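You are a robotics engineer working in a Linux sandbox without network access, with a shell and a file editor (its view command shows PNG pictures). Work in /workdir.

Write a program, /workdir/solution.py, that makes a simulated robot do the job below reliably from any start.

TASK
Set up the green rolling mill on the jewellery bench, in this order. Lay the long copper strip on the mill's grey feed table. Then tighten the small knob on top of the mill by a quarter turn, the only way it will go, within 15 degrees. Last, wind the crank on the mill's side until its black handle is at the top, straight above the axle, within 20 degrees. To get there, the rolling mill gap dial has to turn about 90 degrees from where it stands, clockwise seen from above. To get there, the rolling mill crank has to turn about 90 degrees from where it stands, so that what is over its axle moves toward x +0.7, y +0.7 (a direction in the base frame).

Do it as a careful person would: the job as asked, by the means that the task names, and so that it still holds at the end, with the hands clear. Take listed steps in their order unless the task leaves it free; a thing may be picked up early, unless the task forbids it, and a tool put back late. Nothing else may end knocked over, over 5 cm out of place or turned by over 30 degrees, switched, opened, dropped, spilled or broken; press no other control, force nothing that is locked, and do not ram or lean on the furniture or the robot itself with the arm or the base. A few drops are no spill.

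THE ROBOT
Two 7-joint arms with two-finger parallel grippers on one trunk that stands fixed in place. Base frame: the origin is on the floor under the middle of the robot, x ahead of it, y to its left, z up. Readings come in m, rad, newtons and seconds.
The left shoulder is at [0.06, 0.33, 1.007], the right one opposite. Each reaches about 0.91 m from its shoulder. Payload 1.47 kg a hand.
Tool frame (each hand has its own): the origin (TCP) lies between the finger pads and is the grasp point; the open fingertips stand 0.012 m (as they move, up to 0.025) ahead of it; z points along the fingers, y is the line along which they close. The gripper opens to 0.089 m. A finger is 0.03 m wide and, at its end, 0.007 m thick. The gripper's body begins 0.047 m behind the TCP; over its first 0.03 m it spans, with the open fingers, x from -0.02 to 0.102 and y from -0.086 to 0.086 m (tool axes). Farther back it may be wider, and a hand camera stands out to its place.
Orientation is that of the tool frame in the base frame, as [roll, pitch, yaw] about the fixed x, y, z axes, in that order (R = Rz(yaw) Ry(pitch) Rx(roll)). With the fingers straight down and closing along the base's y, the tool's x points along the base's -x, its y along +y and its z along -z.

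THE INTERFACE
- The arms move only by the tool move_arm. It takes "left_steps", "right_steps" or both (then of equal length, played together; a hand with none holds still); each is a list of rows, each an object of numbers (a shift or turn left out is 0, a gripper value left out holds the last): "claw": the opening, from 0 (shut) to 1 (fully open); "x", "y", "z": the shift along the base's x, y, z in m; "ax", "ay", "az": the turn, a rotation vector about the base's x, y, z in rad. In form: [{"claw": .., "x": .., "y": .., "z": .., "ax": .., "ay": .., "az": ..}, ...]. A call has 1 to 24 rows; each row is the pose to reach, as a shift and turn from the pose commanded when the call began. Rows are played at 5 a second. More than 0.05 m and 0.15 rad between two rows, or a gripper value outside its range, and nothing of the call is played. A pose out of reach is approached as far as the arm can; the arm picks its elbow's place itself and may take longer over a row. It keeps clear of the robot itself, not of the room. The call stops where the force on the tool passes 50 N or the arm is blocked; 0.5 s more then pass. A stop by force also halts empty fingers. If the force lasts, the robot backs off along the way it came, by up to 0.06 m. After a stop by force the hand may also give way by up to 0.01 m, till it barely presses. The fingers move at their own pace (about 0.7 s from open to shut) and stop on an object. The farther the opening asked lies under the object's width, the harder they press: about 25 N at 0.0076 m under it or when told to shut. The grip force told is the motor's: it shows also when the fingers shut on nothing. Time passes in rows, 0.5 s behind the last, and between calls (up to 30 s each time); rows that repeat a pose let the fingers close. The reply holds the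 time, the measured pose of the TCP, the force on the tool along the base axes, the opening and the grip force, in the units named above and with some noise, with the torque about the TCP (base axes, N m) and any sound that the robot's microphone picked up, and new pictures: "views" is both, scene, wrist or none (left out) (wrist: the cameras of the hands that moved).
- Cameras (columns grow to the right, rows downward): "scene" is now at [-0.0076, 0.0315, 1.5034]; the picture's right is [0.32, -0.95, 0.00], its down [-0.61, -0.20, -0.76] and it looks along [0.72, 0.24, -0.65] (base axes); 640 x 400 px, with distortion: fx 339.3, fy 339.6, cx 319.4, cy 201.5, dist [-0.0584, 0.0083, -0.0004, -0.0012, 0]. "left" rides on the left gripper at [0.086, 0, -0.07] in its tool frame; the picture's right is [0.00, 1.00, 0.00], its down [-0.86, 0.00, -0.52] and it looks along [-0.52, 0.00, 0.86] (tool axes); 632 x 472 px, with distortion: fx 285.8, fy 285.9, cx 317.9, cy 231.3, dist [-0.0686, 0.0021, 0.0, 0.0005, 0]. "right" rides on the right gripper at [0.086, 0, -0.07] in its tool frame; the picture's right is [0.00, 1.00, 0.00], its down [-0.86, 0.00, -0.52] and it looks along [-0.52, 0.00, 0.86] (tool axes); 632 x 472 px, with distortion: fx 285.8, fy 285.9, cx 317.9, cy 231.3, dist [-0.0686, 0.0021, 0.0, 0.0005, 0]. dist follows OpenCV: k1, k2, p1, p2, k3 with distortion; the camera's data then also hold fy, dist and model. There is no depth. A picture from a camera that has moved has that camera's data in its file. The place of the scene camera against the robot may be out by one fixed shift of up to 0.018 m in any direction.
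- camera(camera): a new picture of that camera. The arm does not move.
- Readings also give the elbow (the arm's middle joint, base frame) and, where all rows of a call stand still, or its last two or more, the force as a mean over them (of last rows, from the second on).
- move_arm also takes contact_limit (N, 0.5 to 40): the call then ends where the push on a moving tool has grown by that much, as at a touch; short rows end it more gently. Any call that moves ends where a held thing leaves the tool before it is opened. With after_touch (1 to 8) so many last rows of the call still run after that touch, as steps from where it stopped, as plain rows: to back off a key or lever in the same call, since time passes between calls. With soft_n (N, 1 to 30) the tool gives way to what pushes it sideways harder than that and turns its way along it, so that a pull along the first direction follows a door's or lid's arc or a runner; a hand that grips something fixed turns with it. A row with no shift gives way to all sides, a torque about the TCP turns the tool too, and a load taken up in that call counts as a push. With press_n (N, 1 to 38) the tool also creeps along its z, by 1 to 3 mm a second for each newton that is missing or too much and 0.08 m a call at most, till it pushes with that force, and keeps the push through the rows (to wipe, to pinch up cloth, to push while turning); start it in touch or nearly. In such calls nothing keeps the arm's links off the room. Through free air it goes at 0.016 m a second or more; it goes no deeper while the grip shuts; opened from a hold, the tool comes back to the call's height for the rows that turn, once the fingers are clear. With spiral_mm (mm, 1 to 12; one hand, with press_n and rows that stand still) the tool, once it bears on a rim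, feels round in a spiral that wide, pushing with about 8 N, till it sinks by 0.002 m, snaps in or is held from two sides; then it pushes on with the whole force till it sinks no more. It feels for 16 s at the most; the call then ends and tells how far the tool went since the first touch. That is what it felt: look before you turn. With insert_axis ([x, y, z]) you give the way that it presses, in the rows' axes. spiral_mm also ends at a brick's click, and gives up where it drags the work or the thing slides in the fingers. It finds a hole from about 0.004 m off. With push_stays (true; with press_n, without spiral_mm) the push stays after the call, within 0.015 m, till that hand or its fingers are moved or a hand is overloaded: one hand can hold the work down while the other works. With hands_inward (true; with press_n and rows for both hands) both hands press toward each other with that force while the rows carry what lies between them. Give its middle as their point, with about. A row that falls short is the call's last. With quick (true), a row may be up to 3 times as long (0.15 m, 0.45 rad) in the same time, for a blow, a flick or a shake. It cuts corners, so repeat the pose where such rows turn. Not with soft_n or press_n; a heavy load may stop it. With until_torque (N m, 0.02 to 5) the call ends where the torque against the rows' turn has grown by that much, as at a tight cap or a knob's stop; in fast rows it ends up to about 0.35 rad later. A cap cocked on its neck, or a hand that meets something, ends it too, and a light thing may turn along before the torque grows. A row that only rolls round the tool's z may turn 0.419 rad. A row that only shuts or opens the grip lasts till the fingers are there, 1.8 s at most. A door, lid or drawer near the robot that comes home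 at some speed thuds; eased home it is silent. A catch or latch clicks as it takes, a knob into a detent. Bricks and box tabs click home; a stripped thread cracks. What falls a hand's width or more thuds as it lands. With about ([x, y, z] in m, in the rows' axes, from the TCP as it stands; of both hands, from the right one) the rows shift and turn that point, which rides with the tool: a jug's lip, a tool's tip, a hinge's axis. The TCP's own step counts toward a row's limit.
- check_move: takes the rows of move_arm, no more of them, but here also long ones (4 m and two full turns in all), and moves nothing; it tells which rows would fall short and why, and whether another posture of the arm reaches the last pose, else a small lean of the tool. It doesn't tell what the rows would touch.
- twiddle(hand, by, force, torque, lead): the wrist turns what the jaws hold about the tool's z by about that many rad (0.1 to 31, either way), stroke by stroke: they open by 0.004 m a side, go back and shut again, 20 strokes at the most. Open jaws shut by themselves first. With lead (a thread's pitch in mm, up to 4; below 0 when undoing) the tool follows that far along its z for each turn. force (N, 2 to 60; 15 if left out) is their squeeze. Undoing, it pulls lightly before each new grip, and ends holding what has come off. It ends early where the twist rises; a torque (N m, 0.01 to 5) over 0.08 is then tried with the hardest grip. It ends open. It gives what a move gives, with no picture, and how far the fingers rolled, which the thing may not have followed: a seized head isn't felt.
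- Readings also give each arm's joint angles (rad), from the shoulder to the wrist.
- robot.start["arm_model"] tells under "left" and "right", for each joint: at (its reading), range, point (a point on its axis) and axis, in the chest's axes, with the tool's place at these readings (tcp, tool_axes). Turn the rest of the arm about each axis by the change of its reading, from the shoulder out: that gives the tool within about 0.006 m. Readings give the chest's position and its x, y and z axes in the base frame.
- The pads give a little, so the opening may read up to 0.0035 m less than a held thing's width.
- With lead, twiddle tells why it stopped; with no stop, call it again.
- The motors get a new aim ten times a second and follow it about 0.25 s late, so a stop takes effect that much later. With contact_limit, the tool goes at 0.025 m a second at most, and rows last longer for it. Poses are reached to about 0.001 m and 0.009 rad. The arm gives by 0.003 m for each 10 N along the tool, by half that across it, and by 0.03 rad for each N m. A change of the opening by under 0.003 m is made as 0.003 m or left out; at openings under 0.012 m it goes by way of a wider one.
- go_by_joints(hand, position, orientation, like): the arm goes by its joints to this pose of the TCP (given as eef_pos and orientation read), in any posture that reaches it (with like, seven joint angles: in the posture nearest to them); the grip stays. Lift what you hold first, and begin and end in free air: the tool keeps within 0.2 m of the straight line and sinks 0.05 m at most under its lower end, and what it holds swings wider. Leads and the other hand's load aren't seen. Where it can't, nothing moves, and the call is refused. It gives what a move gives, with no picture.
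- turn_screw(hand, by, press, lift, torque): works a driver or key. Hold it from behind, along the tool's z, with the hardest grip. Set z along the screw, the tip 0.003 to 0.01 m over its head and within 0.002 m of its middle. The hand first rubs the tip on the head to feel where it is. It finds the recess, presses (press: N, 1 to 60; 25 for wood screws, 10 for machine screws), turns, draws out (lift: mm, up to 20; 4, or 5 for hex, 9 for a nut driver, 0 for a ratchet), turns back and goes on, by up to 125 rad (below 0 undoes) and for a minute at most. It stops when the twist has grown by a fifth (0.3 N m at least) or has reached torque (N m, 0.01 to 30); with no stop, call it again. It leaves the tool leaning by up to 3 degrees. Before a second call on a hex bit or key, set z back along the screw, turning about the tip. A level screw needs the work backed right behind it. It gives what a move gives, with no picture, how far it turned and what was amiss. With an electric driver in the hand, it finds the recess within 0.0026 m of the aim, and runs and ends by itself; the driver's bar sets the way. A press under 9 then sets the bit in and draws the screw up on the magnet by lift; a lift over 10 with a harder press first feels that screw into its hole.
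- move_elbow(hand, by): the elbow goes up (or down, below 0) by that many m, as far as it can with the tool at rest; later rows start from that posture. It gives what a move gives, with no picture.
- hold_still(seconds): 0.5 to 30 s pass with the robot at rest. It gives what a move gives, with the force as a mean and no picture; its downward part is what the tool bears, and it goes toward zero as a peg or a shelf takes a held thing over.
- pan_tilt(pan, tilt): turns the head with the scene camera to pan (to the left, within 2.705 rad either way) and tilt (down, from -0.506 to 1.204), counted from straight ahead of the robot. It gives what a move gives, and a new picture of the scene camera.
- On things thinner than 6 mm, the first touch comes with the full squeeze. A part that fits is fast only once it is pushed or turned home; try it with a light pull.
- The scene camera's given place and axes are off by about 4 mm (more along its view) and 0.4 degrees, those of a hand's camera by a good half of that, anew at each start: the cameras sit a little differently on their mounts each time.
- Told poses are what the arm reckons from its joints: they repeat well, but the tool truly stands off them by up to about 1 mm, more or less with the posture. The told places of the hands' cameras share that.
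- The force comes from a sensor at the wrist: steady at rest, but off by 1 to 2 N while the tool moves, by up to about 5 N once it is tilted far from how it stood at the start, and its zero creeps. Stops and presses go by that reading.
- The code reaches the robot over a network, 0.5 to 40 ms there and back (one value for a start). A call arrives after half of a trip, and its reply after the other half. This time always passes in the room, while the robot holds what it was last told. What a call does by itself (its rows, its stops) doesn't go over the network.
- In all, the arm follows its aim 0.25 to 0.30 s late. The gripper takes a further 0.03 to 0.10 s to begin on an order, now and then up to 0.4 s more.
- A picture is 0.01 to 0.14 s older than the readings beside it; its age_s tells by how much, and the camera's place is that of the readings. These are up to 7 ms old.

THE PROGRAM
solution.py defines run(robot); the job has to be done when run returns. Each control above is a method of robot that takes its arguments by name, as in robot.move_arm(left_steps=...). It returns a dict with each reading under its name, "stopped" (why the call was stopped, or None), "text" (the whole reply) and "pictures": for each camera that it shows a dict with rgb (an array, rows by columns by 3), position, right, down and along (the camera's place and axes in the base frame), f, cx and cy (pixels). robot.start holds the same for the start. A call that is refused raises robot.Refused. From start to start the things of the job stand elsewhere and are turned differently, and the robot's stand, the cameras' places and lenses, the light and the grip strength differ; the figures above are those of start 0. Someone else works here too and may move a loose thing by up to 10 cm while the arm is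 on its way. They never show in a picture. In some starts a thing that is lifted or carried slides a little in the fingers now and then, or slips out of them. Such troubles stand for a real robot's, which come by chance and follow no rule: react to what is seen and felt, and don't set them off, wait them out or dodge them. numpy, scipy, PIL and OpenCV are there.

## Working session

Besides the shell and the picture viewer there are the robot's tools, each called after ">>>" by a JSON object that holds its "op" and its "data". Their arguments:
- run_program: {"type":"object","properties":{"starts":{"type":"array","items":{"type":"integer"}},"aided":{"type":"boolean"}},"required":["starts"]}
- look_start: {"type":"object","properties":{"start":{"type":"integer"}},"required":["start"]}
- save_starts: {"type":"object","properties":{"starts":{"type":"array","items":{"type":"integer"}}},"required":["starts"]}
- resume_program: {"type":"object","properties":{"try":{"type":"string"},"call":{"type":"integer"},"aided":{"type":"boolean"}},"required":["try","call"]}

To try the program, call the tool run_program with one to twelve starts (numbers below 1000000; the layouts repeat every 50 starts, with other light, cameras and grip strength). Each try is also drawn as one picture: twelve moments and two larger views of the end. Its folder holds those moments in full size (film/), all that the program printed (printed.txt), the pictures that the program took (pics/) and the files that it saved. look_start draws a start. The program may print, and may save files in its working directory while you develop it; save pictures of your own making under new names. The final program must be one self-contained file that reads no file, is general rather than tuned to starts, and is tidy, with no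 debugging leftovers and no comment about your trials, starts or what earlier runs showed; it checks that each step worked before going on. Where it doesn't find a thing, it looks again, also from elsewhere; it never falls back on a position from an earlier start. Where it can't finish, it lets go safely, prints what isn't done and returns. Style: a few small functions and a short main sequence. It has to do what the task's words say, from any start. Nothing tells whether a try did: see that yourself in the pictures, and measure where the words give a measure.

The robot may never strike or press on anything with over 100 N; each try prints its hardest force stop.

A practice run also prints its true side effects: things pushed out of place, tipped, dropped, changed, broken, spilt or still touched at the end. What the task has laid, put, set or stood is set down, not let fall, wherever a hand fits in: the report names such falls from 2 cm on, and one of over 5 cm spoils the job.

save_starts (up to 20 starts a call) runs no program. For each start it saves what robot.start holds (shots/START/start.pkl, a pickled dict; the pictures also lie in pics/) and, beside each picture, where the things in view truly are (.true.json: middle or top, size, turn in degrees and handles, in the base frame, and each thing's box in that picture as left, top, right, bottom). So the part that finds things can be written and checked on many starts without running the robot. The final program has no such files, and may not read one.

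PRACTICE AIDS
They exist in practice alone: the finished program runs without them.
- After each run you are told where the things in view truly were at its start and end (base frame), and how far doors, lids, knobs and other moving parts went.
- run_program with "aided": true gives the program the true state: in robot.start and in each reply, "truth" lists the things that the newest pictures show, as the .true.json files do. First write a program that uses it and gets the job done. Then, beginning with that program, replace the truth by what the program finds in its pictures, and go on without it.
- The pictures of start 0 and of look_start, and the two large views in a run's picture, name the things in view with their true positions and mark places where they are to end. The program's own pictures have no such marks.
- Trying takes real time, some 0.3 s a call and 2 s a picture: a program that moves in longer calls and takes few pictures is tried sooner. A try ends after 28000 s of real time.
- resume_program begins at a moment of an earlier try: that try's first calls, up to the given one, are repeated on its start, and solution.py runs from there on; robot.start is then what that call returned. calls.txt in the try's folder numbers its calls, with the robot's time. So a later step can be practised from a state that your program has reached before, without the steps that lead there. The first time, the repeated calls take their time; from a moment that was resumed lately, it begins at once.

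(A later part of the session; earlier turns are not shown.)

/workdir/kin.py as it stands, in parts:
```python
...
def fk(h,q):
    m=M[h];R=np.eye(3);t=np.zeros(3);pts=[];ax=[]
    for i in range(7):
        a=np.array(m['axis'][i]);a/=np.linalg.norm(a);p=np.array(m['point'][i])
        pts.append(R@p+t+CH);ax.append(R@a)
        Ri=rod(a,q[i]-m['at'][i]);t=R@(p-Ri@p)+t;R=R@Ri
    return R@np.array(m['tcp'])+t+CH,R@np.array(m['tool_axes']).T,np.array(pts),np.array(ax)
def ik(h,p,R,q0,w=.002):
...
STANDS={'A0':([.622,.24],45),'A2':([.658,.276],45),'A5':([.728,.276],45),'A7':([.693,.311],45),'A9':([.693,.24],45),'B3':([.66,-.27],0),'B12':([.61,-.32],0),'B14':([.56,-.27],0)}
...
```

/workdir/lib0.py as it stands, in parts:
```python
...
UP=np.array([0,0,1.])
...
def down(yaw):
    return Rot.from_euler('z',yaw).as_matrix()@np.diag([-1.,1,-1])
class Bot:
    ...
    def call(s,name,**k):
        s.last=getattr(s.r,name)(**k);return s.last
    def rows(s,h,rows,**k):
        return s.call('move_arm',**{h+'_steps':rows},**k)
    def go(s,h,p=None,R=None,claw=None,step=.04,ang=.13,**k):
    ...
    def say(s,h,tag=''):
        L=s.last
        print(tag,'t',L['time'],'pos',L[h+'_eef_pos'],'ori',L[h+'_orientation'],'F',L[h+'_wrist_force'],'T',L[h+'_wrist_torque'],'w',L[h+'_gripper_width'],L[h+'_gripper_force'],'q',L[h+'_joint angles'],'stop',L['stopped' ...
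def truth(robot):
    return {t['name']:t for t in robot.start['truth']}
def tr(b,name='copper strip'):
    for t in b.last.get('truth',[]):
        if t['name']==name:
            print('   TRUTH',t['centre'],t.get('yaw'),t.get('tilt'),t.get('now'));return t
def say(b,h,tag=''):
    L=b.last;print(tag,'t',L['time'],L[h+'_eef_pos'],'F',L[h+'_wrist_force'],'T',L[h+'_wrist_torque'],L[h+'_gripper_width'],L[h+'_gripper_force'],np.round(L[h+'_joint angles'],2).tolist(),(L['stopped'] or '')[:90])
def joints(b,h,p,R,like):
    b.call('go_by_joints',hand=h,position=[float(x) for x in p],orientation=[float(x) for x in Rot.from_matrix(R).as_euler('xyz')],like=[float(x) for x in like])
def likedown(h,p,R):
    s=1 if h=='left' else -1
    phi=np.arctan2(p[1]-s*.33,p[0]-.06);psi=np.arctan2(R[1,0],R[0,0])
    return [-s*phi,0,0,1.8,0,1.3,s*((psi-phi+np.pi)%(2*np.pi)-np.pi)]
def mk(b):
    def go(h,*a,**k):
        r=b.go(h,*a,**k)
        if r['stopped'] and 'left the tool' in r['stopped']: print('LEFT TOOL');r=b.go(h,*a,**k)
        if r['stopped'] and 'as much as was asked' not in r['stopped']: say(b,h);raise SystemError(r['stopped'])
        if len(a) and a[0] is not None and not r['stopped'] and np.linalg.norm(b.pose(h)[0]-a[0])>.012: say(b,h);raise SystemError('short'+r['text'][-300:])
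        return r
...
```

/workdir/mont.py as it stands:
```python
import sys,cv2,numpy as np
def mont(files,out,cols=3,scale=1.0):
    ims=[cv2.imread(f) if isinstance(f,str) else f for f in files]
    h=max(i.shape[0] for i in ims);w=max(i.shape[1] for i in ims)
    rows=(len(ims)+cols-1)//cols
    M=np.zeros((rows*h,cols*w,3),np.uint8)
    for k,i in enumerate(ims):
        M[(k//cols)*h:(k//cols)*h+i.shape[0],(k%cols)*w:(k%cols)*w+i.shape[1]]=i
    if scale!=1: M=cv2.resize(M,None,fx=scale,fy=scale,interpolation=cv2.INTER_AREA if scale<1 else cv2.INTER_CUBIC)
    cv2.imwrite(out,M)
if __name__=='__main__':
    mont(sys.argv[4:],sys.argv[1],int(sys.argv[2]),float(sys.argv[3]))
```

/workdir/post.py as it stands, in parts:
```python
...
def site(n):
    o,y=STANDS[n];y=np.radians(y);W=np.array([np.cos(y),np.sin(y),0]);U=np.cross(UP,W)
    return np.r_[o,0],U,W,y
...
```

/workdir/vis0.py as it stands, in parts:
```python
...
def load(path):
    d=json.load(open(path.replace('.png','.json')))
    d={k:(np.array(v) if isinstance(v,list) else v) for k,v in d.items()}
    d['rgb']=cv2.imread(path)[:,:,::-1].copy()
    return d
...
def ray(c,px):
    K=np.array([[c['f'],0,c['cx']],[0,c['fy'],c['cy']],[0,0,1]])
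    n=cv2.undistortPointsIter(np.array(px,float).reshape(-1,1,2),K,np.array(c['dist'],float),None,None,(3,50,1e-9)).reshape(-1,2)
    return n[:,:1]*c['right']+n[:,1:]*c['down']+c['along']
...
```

View /workdir/v/a.png

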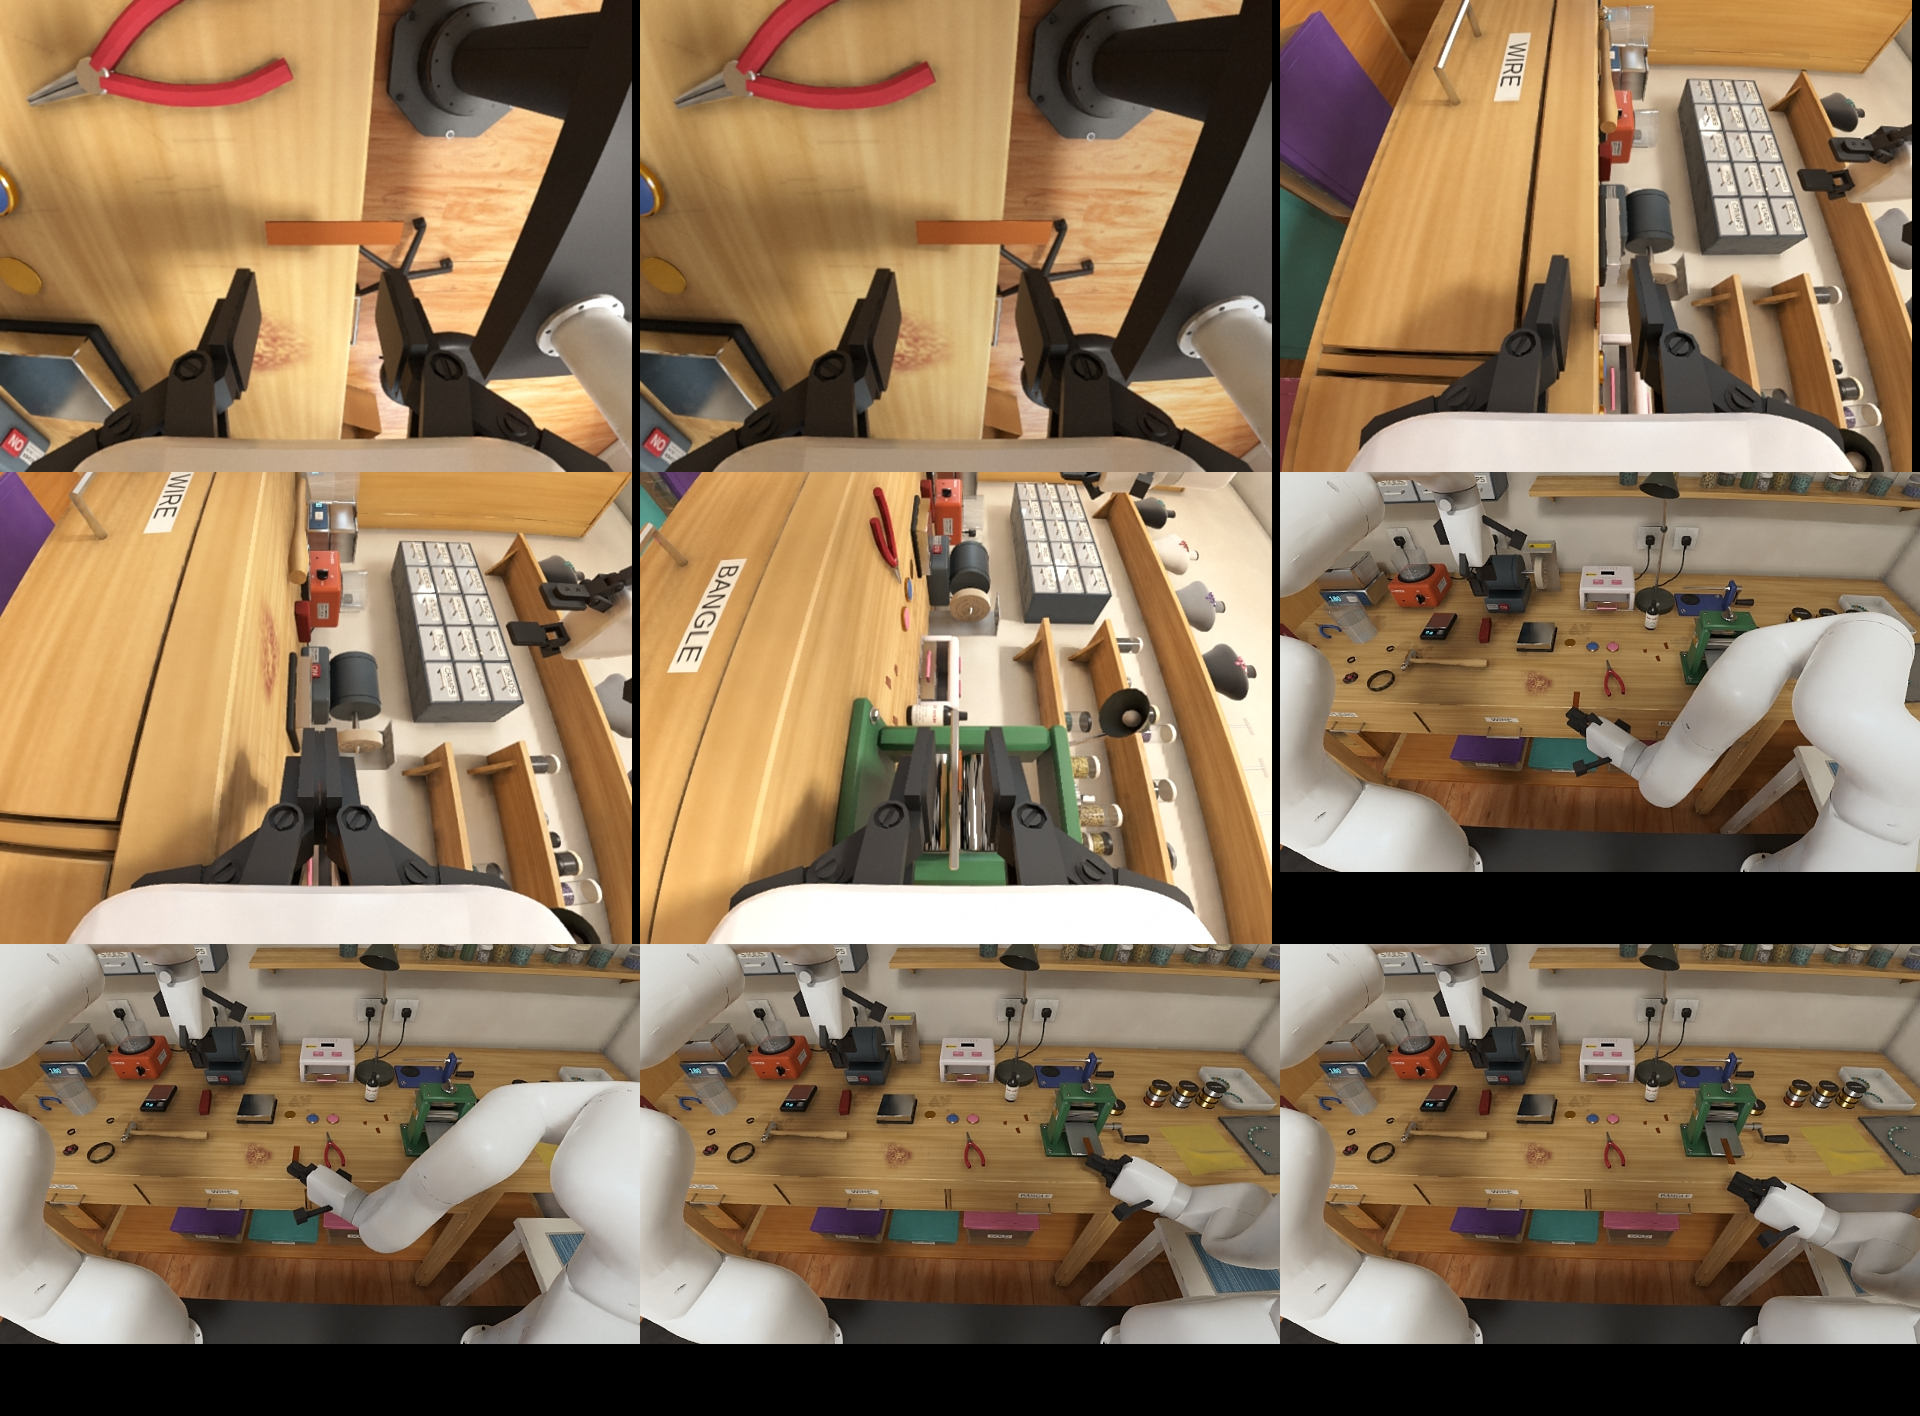

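```bash
cd /workdir; cat > post2.py <<'E'
from post import *
from lib0 import likedown
from vis0 import *
def tri(a,pa,b,pb):
    A=np.zeros((3,3));B=np.zeros(3)
    for c,p in((a,pa),(b,pb)):
        r=ray(c,[p])[0];r/=np.linalg.norm(r);P=np.eye(3)-np.outer(r,r);A+=P;B+=P@c['position']
    return np.linalg.solve(A,B)
a=load('runs/010_start14/pics/053_right.png');b=load('runs/010_start14/pics/053_scene.png')
print('lamp (w,u,z)',tri(a,(485,241),b,(380,22))-[.56,-.27,0])
rot=lambda v:Rot.from_rotvec(v).as_matrix()
def rep(h,n,poses):
    out=[];q=None
    for p,R in poses:
        q,e=ik(h,p,R,likedown(h,p,R) if q is None else q)
        pts=fk(h,q)[2];out.append('%.3f%s'%(np.linalg.norm(pts[4]-pts[0]),'' if e<1e-3 else '!'))
    return ' '.join(out)
for n in STANDS:
    o,U,W,y=site(n);h='left' if n[0]=='A' else 'right'
    s=n
    for lean in (0,10,15,20):
        R0=rot(-U*np.radians(lean))@down(y+np.pi)
        s+=' | %d: '%lean+rep(h,n,[(o+1.053*UP-.0245*(rot(-UP*t)@R0)[:,2],rot(-UP*t)@R0) for t in (0,.8,1.57)])
    print('dial',s)
for n in STANDS:
    o,U,W,y=site(n);h='left' if n[0]=='A' else 'right'
    s=n
    for al,be in ((45,0),(45,15),(45,25),(30,25)):
        R=rot(-U*np.radians(al))@rot(W*np.radians(be))@down(y+np.pi/2)
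        s+=' | %d %d: '%(al,be)+rep(h,n,[(o-.158*U+w*W+z*UP-.008*R[:,2],R) for w,z in ((-.045,.922),(-.032,.954),(.003,.967))])
    print('crank',s,np.round([R[:,2]@U,R[:,2]@W,R[:,0]@U],2))
E
python3 post2.py
```

```text
lamp (w,u,z) [0.21 0.16 1.25]
dial A0 | 0: 0.586 0.586 0.586 | 10: 0.559 0.539 0.548 | 15: 0.545 0.515 0.528 | 20: 0.532 0.491 0.509
dial A2 | 0: 0.613 0.613 0.613 | 10: 0.582 0.565 0.576 | 15: 0.567 0.540 0.557 | 20: 0.553 0.516 0.539
dial A5 | 0: 0.646! 0.644! 0.645! | 10: 0.642 0.625 0.636 | 15: 0.627 0.601 0.618 | 20: 0.611 0.576 0.599
dial A7 | 0: 0.641 0.641 0.641 | 10: 0.608 0.593 0.606 | 15: 0.592 0.568 0.588 | 20: 0.576 0.544 0.571
dial A9 | 0: 0.647 0.647 0.647 | 10: 0.618 0.599 0.608 | 15: 0.603 0.574 0.588 | 20: 0.589 0.550 0.569
dial B3 | 0: 0.615 0.615 0.615 | 10: 0.567 0.585 0.620 | 15: 0.543 0.571 0.622 | 20: 0.518 0.556 0.624
dial B12 | 0: 0.571 0.571 0.571 | 10: 0.523 0.538 0.571 | 15: 0.498 0.522 0.572 | 20: 0.474 0.507 0.573
dial B14 | 0: 0.533 0.532 0.532 | 10: 0.486 0.505 0.538 | 15: 0.462 0.491 0.541 | 20: 0.438 0.477 0.544
crank A0 | 45 0: 0.568 0.575 0.584 | 45 15: 0.630 0.636 0.644 | 45 25: 0.649! 0.649! 0.649! | 30 25: 0.644! 0.644! 0.644! [ 0.42  0.45 -0.91]
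crank A2 | 45 0: 0.578 0.586 0.598 | 45 15: 0.638 0.645 0.648! | 45 25: 0.646! 0.646! 0.646! | 30 25: 0.644! 0.644! 0.644! [ 0.42  0.45 -0.91]
crank A5 | 45 0: 0.634 0.642 0.648! | 45 15: 0.647! 0.647! 0.647! | 45 25: 0.644! 0.644! 0.644! | 30 25: 0.644! 0.644! 0.644! [ 0.42  0.45 -0.91]
crank A7 | 45 0: 0.591 0.600 0.614 | 45 15: 0.649 0.647! 0.647! | 45 25: 0.643! 0.643! 0.643! | 30 25: 0.644! 0.644! 0.644! [ 0.42  0.45 -0.91]
crank A9 | 45 0: 0.622 0.629 0.640 | 45 15: 0.648! 0.648! 0.648! | 45 25: 0.644! 0.644! 0.644! | 30 25: 0.644! 0.644! 0.644! [ 0.42  0.45 -0.91]
crank B3 | 45 0: 0.391 0.386 0.410 | 45 15: 0.392 0.404 0.434 | 45 25: 0.408 0.421 0.452 | 30 25: 0.439 0.456 0.488 [ 0.42  0.45 -0.91]
crank B12 | 45 0: 0.356 0.357 0.385 | 45 15: 0.366 0.379 0.409 | 45 25: 0.388 0.402 0.431 | 30 25: 0.420 0.437 0.468 [ 0.42  0.45 -0.91]
crank B14 | 45 0: 0.249 0.271 0.307 | 45 15: 0.303 0.314 0.347 | 45 25: 0.323 0.337 0.369 | 30 25: 0.356 0.374 0.406 [ 0.42  0.45 -0.91]
```

```bash
cd /workdir; cat lib0.py > solution.py; cat >> solution.py <<'E'
def run(robot):
    try: main(robot)
    except SystemError as e: print('ABORT',e)
rot=lambda v:Rot.from_rotvec(v).as_matrix()
def main(robot):
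    b=Bot(robot);T=truth(robot);go=mk(b);D='rolling mill gap dial';C='rolling mill crank'
    dial=np.array(T[D]['pivot']);yaw=np.radians(T['rolling mill feed table']['yaw']+90)
    W=np.array([np.cos(yaw),np.sin(yaw),0]);U=np.cross(UP,W)
    at=lambda u,w,z: np.r_[dial[:2],z]+u*U+w*W
    h='left' if dial[1]>0 else 'right'
    go('right',[.3,-.4,1.25],down(0))
    if h=='right':go('left',[.35,.3,1.25],down(0))
    R=rot(-U*np.radians(15))@down(yaw+np.pi);p=at(0,-.12,1.12)
    joints(b,h,p,R,likedown(h,p,R));say(b,h,'over')
    go(h,claw=0,views='wrist')
    tip=at(0,0,1.0525)
    go(h,tip-.06*R[:,2],R,claw=.4,views='wrist');say(b,h,'above')
    go(h,tip-.0245*R[:,2],R,step=.01,views='wrist');say(b,h,'at')
    b.rows(h,[{'claw':0}],views='wrist');say(b,h,'grip');tr(b,D)
    for k in (1,2,3):
        Rk=rot(-UP*k*np.pi/6)@R
        go(h,tip-.0245*Rk[:,2],Rk,ang=.1,views='wrist');say(b,h,'turn');tr(b,D)
    b.rows(h,[{'claw':.4}]);go(h,tip-.08*Rk[:,2],Rk,views='wrist');tr(b,D)
    sh=np.array([.06,.33 if h=='left' else -.33,1])
    be=.45*((sh-at(-.158,0,0))@U)
    R=rot(-U*np.radians(45))@rot(-W*be)@down(yaw+np.pi/2)
    hp=lambda a:at(-.160,-.045*np.cos(a),.922+.045*np.sin(a))-.006*R[:,2]
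    go(h,at(-.13,-.08,1.1),R,claw=.55);say(b,h,'via')
    go(h,hp(0)-.06*R[:,2],R,views='wrist');say(b,h,'pre')
    go(h,hp(0),R,step=.015,views='wrist');say(b,h,'at')
    b.rows(h,[{'claw':0}],views='wrist');say(b,h,'grip');tr(b,C)
    b.rows(h,[{'claw':.26}])
    for k in range(1,7):
        go(h,hp(k*np.pi/12),R,step=.006,views='wrist' if k%2==0 else 'none');say(b,h,'wind');tr(b,C)
    b.rows(h,[{'claw':.55}]);go(h,hp(np.pi/2)-.08*R[:,2],R,views='both');tr(b,C)
    b.call('hold_still',seconds=5);go(h,views='wrist');tr(b,C)
E
```

```text
(no output)
```

>>> {"op": "run_program", "data": {"starts": [5,14], "aided": true}}

```text
start 5: the program ran to its end; ended at 47 s after 26 calls; force stops 0; side effects: none; picture: runs/011_start5/film.png
truly, at the start (base frame, m): copper strip middle [0.354, 0.679, 0.861], turned -146.0 degrees; rolling mill feed table top [0.682, 0.229, 0.945], turned -45.0 degrees; rolling mill gap dial middle [0.728, 0.276, 1.047], turned to 0.0 degrees (shut 0.0, open 210.0); rolling mill crank middle [0.804, 0.157, 0.922], turned to 90.0 degrees (shut 0.0, open 360.0)
truly, at the end (base frame, m): copper strip middle [0.354, 0.679, 0.861], turned -146.0 degrees; rolling mill feed table top [0.682, 0.229, 0.945], turned -45.0 degrees; rolling mill gap dial middle [0.728, 0.276, 1.047], turned to 90.2 degrees (shut 0.0, open 210.0); rolling mill crank middle [0.825, 0.178, 0.953], turned to 178.6 degrees (shut 0.0, open 360.0); upper roller bearings middle [0.728, 0.276, 0.968], slid to 0.0001 (shut 0.0, open 0.001); upper mill roller middle [0.728, 0.276, 0.968], turned to 59.5 degrees (shut 0.0, open 360.0); lower mill roller middle [0.728, 0.276, 0.923], turned to -59.5 degrees (shut 0.0, open 360.0); wire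 reel middle [0.948, 0.254, 0.871], turned 45.0 degrees; polishing cloth middle [0.987, -0.003, 0.861], its own corners [[1.0, -0.123, 0.865], [1.111, 0.013, 0.861], [0.972, 0.122, 0.861], [0.863, -0.019, 0.861]], 97% lying open; copper offcut middle [0.933, 0.353, 0.861], turned -147.0 degrees; wire reel middle [1.079, 0.184, 0.915], turned -50.0 degrees; wire reel middle [1.079, 0.184, 0.893], turned -50.0 degrees; copper offcut middle [0.718, 0.421, 0.861], turned 51.0 degrees; copper offcut middle [0.658, 0.403, 0.861], turned 54.0 degrees; wire reel middle [1.079, 0.183, 0.871], turned -50.0 degrees; coil winder crank middle [1.015, 0.371, 0.922], turned to -0.0 degrees (shut 0.0, open 360.0)
truly, parts that move: rolling mill gap dial turns from 0 (shut) to 210 (open) degrees: 0 at the start, 0 to 90.3 on the way, 90.2 at the end; rolling mill crank turns from 0 (shut) to 360 (open) degrees: 90 at the start, 90 to 178.6 on the way, 178.6 at the end; upper roller bearings slides from 0 (shut) to 1 (open) mm: -0.2 at the start, -0.2 to 0.1 on the way, 0.1 at the end; upper mill roller turns from 0 (shut) to 360 (open) degrees: 30 at the start, 30 to 59.5 on the way, 59.5 at the end; lower mill roller turns from 0 (shut) to 360 (open) degrees: -30 at the start, -59.5 to -30 on the way, -59.5 at the end; nylon jaw pliers jaw turns from 0 (shut) to 24 (open) degrees: 0 at the start, 0 to 0 on the way, 0 at the end; bangle drawer slides from 0 (shut) to 332 (open) mm: 0 at the start, 0 to 0 on the way, 0 at the end; coil winder crank turns from 0 (shut) to 360 (open) degrees: -0 at the start, -0 to -0 on the way, -0 at the end
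1.9, 1.0] T [0.02, -0.07, -0.02] 0.0068 25.2 [0.33, 0.64, -0.31, 0.92, -0.01, 1.44, 0.87] 
   TRUTH [0.728, 0.276, 1.047] None None 0.1
turn t 15.8 [0.7225, 0.2733, 1.076] F [3.8, -2.9, 2.1] T [-0.14, 0.11, -0.04] 0.0068 25.3 [0.26, 0.49, -0.21, 1.15, 0.01, 1.25, 0.35] 
   TRUTH [0.728, 0.276, 1.047] None None 29.6
turn t 17.7 [0.7223, 0.2765, 1.0761] F [7.6, -4.3, 0.7] T [-0.16, -0.3, 0.01] 0.0068 24.8 [0.13, 0.47, -0.09, 1.18, 0.1, 1.23, -0.23] 
   TRUTH [0.728, 0.276, 1.047] None None 60.1
turn t 19.5 [0.724, 0.2792, 1.0764] F [10.1, -6.7, 0.6] T [-0.06, -0.09, 0.01] 0.0068 25.0 [-0.0, 0.56, 0.03, 1.03, 0.17, 1.36, -0.79] 
   TRUTH [0.728, 0.276, 1.047] None None 90.3
   TRUTH [0.728, 0.276, 1.047] None None 90.2
via t 25.0 [0.7635, 0.129, 1.0997] F [-0.2, -1.1, 1.1] T [0.08, 0.08, 0.11] 0.0488 0.1 [0.53, 0.48, -0.18, 1.33, -0.66, 0.81, -0.17] 
pre t 27.2 [0.7642, 0.1115, 0.9666] F [-0.3, -0.9, 0.7] T [0.07, 0.04, 0.08] 0.0488 0.1 [0.58, 0.61, -0.24, 1.48, -0.81, 0.6, 0.09] 
at t 28.9 [0.8047, 0.1295, 0.9261] F [-0.4, -0.9, 0.7] T [0.06, 0.04, 0.07] 0.0488 0.0 [0.51, 0.77, -0.23, 1.34, -0.78, 0.55, 0.06] 
grip t 30.1 [0.8044, 0.1295, 0.9256] F [-1.3, -1.5, 0.7] T [0.1, -0.2, 0.21] 0.0224 24.8 [0.51, 0.77, -0.23, 1.34, -0.78, 0.55, 0.06] 
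   TRUTH [0.804, 0.157, 0.922] None None 90.0
wind t 32.4 [0.8043, 0.1292, 0.9322] F [-5.7, -1.3, -4.5] T [0.13, 0.19, -0.02] 0.0244 3.2 [0.5, 0.76, -0.22, 1.33, -0.77, 0.56, 0.03] 
   TRUTH [0.804, 0.157, 0.925] None None 96.0
wind t 33.5 [0.8086, 0.13, 0.9517] F [-7.6, -4.1, -2.3] T [0.03, 0.21, -0.09] 0.0248 3.8 [0.49, 0.74, -0.21, 1.31, -0.75, 0.58, -0.0] 
   TRUTH [0.806, 0.16, 0.937] None None 119.5
wind t 34.8 [0.8155, 0.1377, 0.9595] F [-3.7, -5.9, -2.0] T [0.04, 0.08, -0.02] 0.0244 3.3 [0.47, 0.75, -0.2, 1.28, -0.74, 0.59, -0.03] 
   TRUTH [0.81, 0.164, 0.944] None None 136.5
wind t 35.8 [0.821, 0.1444, 0.9648] F [-4.3, -6.2, -1.7] T [0.04, 0.12, -0.02] 0.0244 3.3 [0.45, 0.75, -0.19, 1.26, -0.72, 0.59, -0.06] 
   TRUTH [0.814, 0.167, 0.948] None None 148.5
wind t 36.9 [0.8297, 0.1544, 0.9701] F [-3.1, -5.4, -1.7] T [0.06, 0.08, 0.01] 0.0244 2.2 [0.43, 0.78, -0.18, 1.22, -0.71, 0.61, -0.09] 
   TRUTH [0.821, 0.174, 0.952] None None 167.6
wind t 37.9 [0.8367, 0.1617, 0.9704] F [-5.3, -5.0, -1.1] T [0.02, 0.14, -0.03] 0.0244 3.4 [0.41, 0.79, -0.18, 1.18, -0.69, 0.61, -0.12] 
   TRUTH [0.825, 0.178, 0.953] None None 178.6
   TRUTH [0.825, 0.178, 0.953] None None 178.6
   TRUTH [0.825, 0.178, 0.953] None None 178.6

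start 14: the program ran to its end; ended at 44 s after 27 calls; force stops 0; side effects: none; picture: runs/011_start14/film.png
truly, at the start (base frame, m): copper strip middle [0.513, 0.292, 0.861], turned 88.0 degrees; rolling mill feed table top [0.494, -0.27, 0.945], turned -90.0 degrees; rolling mill gap dial middle [0.56, -0.27, 1.047], turned to 0.0 degrees (shut 0.0, open 210.0); rolling mill crank middle [0.529, -0.407, 0.922], turned to 90.0 degrees (shut 0.0, open 360.0)
truly, at the end (base frame, m): copper strip middle [0.513, 0.292, 0.861], turned 88.0 degrees; rolling mill feed table top [0.494, -0.27, 0.945], turned -90.0 degrees; rolling mill gap dial middle [0.56, -0.27, 1.047], turned to 90.2 degrees (shut 0.0, open 210.0); rolling mill crank middle [0.559, -0.407, 0.953], turned to 178.2 degrees (shut 0.0, open 360.0); upper roller bearings middle [0.56, -0.27, 0.968], slid to 0.0001 (shut 0.0, open 0.001); upper mill roller middle [0.56, -0.27, 0.968], turned to 59.4 degrees (shut 0.0, open 360.0); lower mill roller middle [0.56, -0.27, 0.923], turned to -59.4 degrees (shut 0.0, open 360.0); wire reel middle [0.7, -0.44, 0.871], turned 0.0 degrees; polishing cloth middle [0.546, -0.65, 0.861], its own corners [[0.471, -0.744, 0.865], [0.645, -0.726, 0.861], [0.624, -0.551, 0.861], [0.447, -0.573, 0.861]], 97% lying open; wire reel middle [0.743, -0.583, 0.915], turned -95.0 degrees; copper offcut middle [0.76, -0.36, 0.861], turned 168.0 degrees; wire reel middle [0.743, -0.582, 0.893], turned -95.0 degrees; wire reel middle [0.743, -0.583, 0.871], turned -95.0 degrees; coil winder crank middle [0.83, -0.405, 0.922], turned to -0.0 degrees (shut 0.0, open 360.0); copper offcut middle [0.655, -0.16, 0.861], turned 6.0 degrees; copper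 offcut middle [0.6, -0.13, 0.861], turned 9.0 degrees
truly, parts that move: rolling mill gap dial turns from 0 (shut) to 210 (open) degrees: 0 at the start, 0 to 90.2 on the way, 90.2 at the end; rolling mill crank turns from 0 (shut) to 360 (open) degrees: 90 at the start, 89.9 to 178.2 on the way, 178.2 at the end; upper roller bearings slides from 0 (shut) to 1 (open) mm: -0.2 at the start, -0.2 to 0.1 on the way, 0.1 at the end; upper mill roller turns from 0 (shut) to 360 (open) degrees: 30 at the start, 30 to 59.4 on the way, 59.4 at the end; lower mill roller turns from 0 (shut) to 360 (open) degrees: -30 at the start, -59.4 to -30 on the way, -59.4 at the end; nylon jaw pliers jaw turns from 0 (shut) to 24 (open) degrees: 0 at the start, 0 to 0 on the way, 0 at the end; bangle drawer slides from 0 (shut) to 332 (open) mm: 0 at the start, 0 to 0 on the way, 0 at the end; coil winder crank turns from 0 (shut) to 360 (open) degrees: -0 at the start, -0 to -0 on the way, -0 at the end
03, 0.07, -0.06] 0.0068 25.9 [0.15, -0.14, -0.01, 1.96, -0.05, 1.06, 0.16] 
   TRUTH [0.56, -0.27, 1.047] None None -0.0
turn t 15.8 [0.5551, -0.2675, 1.0768] F [3.1, -0.5, 3.2] T [-0.06, -0.18, -0.02] 0.0068 26.0 [0.13, -0.1, 0.07, 1.9, -0.18, 1.14, 0.78] 
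   TRUTH [0.56, -0.27, 1.047] None None 30.0
turn t 17.6 [0.557, -0.2653, 1.0768] F [1.3, -2.1, 4.9] T [-0.26, -0.18, 0.0] 0.0068 25.5 [0.13, 0.0, 0.11, 1.76, -0.26, 1.31, 1.35] 
   TRUTH [0.56, -0.27, 1.047] None None 60.3
turn t 19.3 [0.56, -0.2646, 1.0767] F [1.6, -3.3, 5.6] T [-0.16, -0.1, 0.01] 0.0068 25.8 [0.16, 0.13, 0.1, 1.58, -0.27, 1.5, 1.86] 
   TRUTH [0.56, -0.27, 1.047] None None 90.1
   TRUTH [0.56, -0.27, 1.047] None None 90.2
via t 23.8 [0.4804, -0.4, 1.0995] F [0.6, 0.2, 0.2] T [-0.02, 0.08, -0.05] 0.0488 0.1 [0.07, -0.72, -0.24, 2.62, -0.17, 0.45, 1.53] 
pre t 25.1 [0.4677, -0.4273, 0.9685] F [0.6, 0.0, 0.2] T [0.01, 0.1, -0.03] 0.0488 0.1 [0.08, -0.55, -0.43, 2.9, -0.18, -0.01, 1.39] 
at t 26.7 [0.512, -0.4297, 0.9265] F [0.5, 0.1, 0.2] T [-0.02, 0.08, -0.05] 0.0488 0.1 [0.48, -0.26, -0.79, 2.8, -0.13, -0.23, 1.37] 
grip t 27.6 [0.5112, -0.4295, 0.9258] F [0.2, 0.6, 0.1] T [-0.02, 0.21, -0.14] 0.0224 26.1 [0.48, -0.26, -0.78, 2.8, -0.13, -0.23, 1.37] 
   TRUTH [0.529, -0.407, 0.922] None None 89.9
wind t 29.8 [0.5096, -0.4291, 0.9342] F [-4.9, 1.3, -5.8] T [0.07, 0.16, -0.14] 0.0248 3.8 [0.39, -0.29, -0.68, 2.8, -0.11, -0.18, 1.36] 
   TRUTH [0.529, -0.407, 0.925] None None 96.3
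wind t 31.5 [0.5159, -0.4302, 0.9504] F [-9.1, 0.4, -2.3] T [0.04, 0.23, -0.17] 0.0248 4.7 [0.32, -0.3, -0.6, 2.77, -0.1, -0.14, 1.37] 
   TRUTH [0.533, -0.407, 0.937] None None 119.1
wind t 32.4 [0.5247, -0.4303, 0.9595] F [-7.1, 0.0, -1.6] T [0.04, 0.16, -0.14] 0.0244 3.4 [0.32, -0.3, -0.59, 2.74, -0.1, -0.12, 1.38] 
   TRUTH [0.539, -0.407, 0.944] None None 135.8
wind t 33.4 [0.5336, -0.4298, 0.9652] F [-5.7, -0.7, -1.3] T [-0.03, 0.18, -0.15] 0.0244 2.6 [0.35, -0.29, -0.61, 2.7, -0.09, -0.09, 1.38] 
   TRUTH [0.544, -0.407, 0.948] None None 149.2
wind t 34.3 [0.5445, -0.4297, 0.9698] F [-5.5, 0.6, -1.8] T [0.03, 0.11, -0.12] 0.0244 3.3 [0.4, -0.27, -0.65, 2.66, -0.08, -0.08, 1.37] 
   TRUTH [0.552, -0.407, 0.952] None None 164.8
wind t 35.2 [0.5559, -0.4297, 0.971] F [-5.5, 0.4, -1.3] T [0.02, 0.08, -0.12] 0.0241 2.5 [0.48, -0.24, -0.71, 2.62, -0.05, -0.08, 1.36] 
   TRUTH [0.559, -0.407, 0.953] None None 178.2
   TRUTH [0.559, -0.407, 0.953] None None 178.2
   TRUTH [0.559, -0.407, 0.953] None None 178.2
```

```bash
cd /workdir; R=runs/011_start5; python3 mont.py v/a.png 4 .75 $(ls $R/pics/*_left.png | sed -n '2p;3p;5p;8p;9p;10p;11p;15p;16p') $(ls runs/011_start14/pics/*_right.png | sed -n '3p;10p;16p')
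```

```text
(no output)
```

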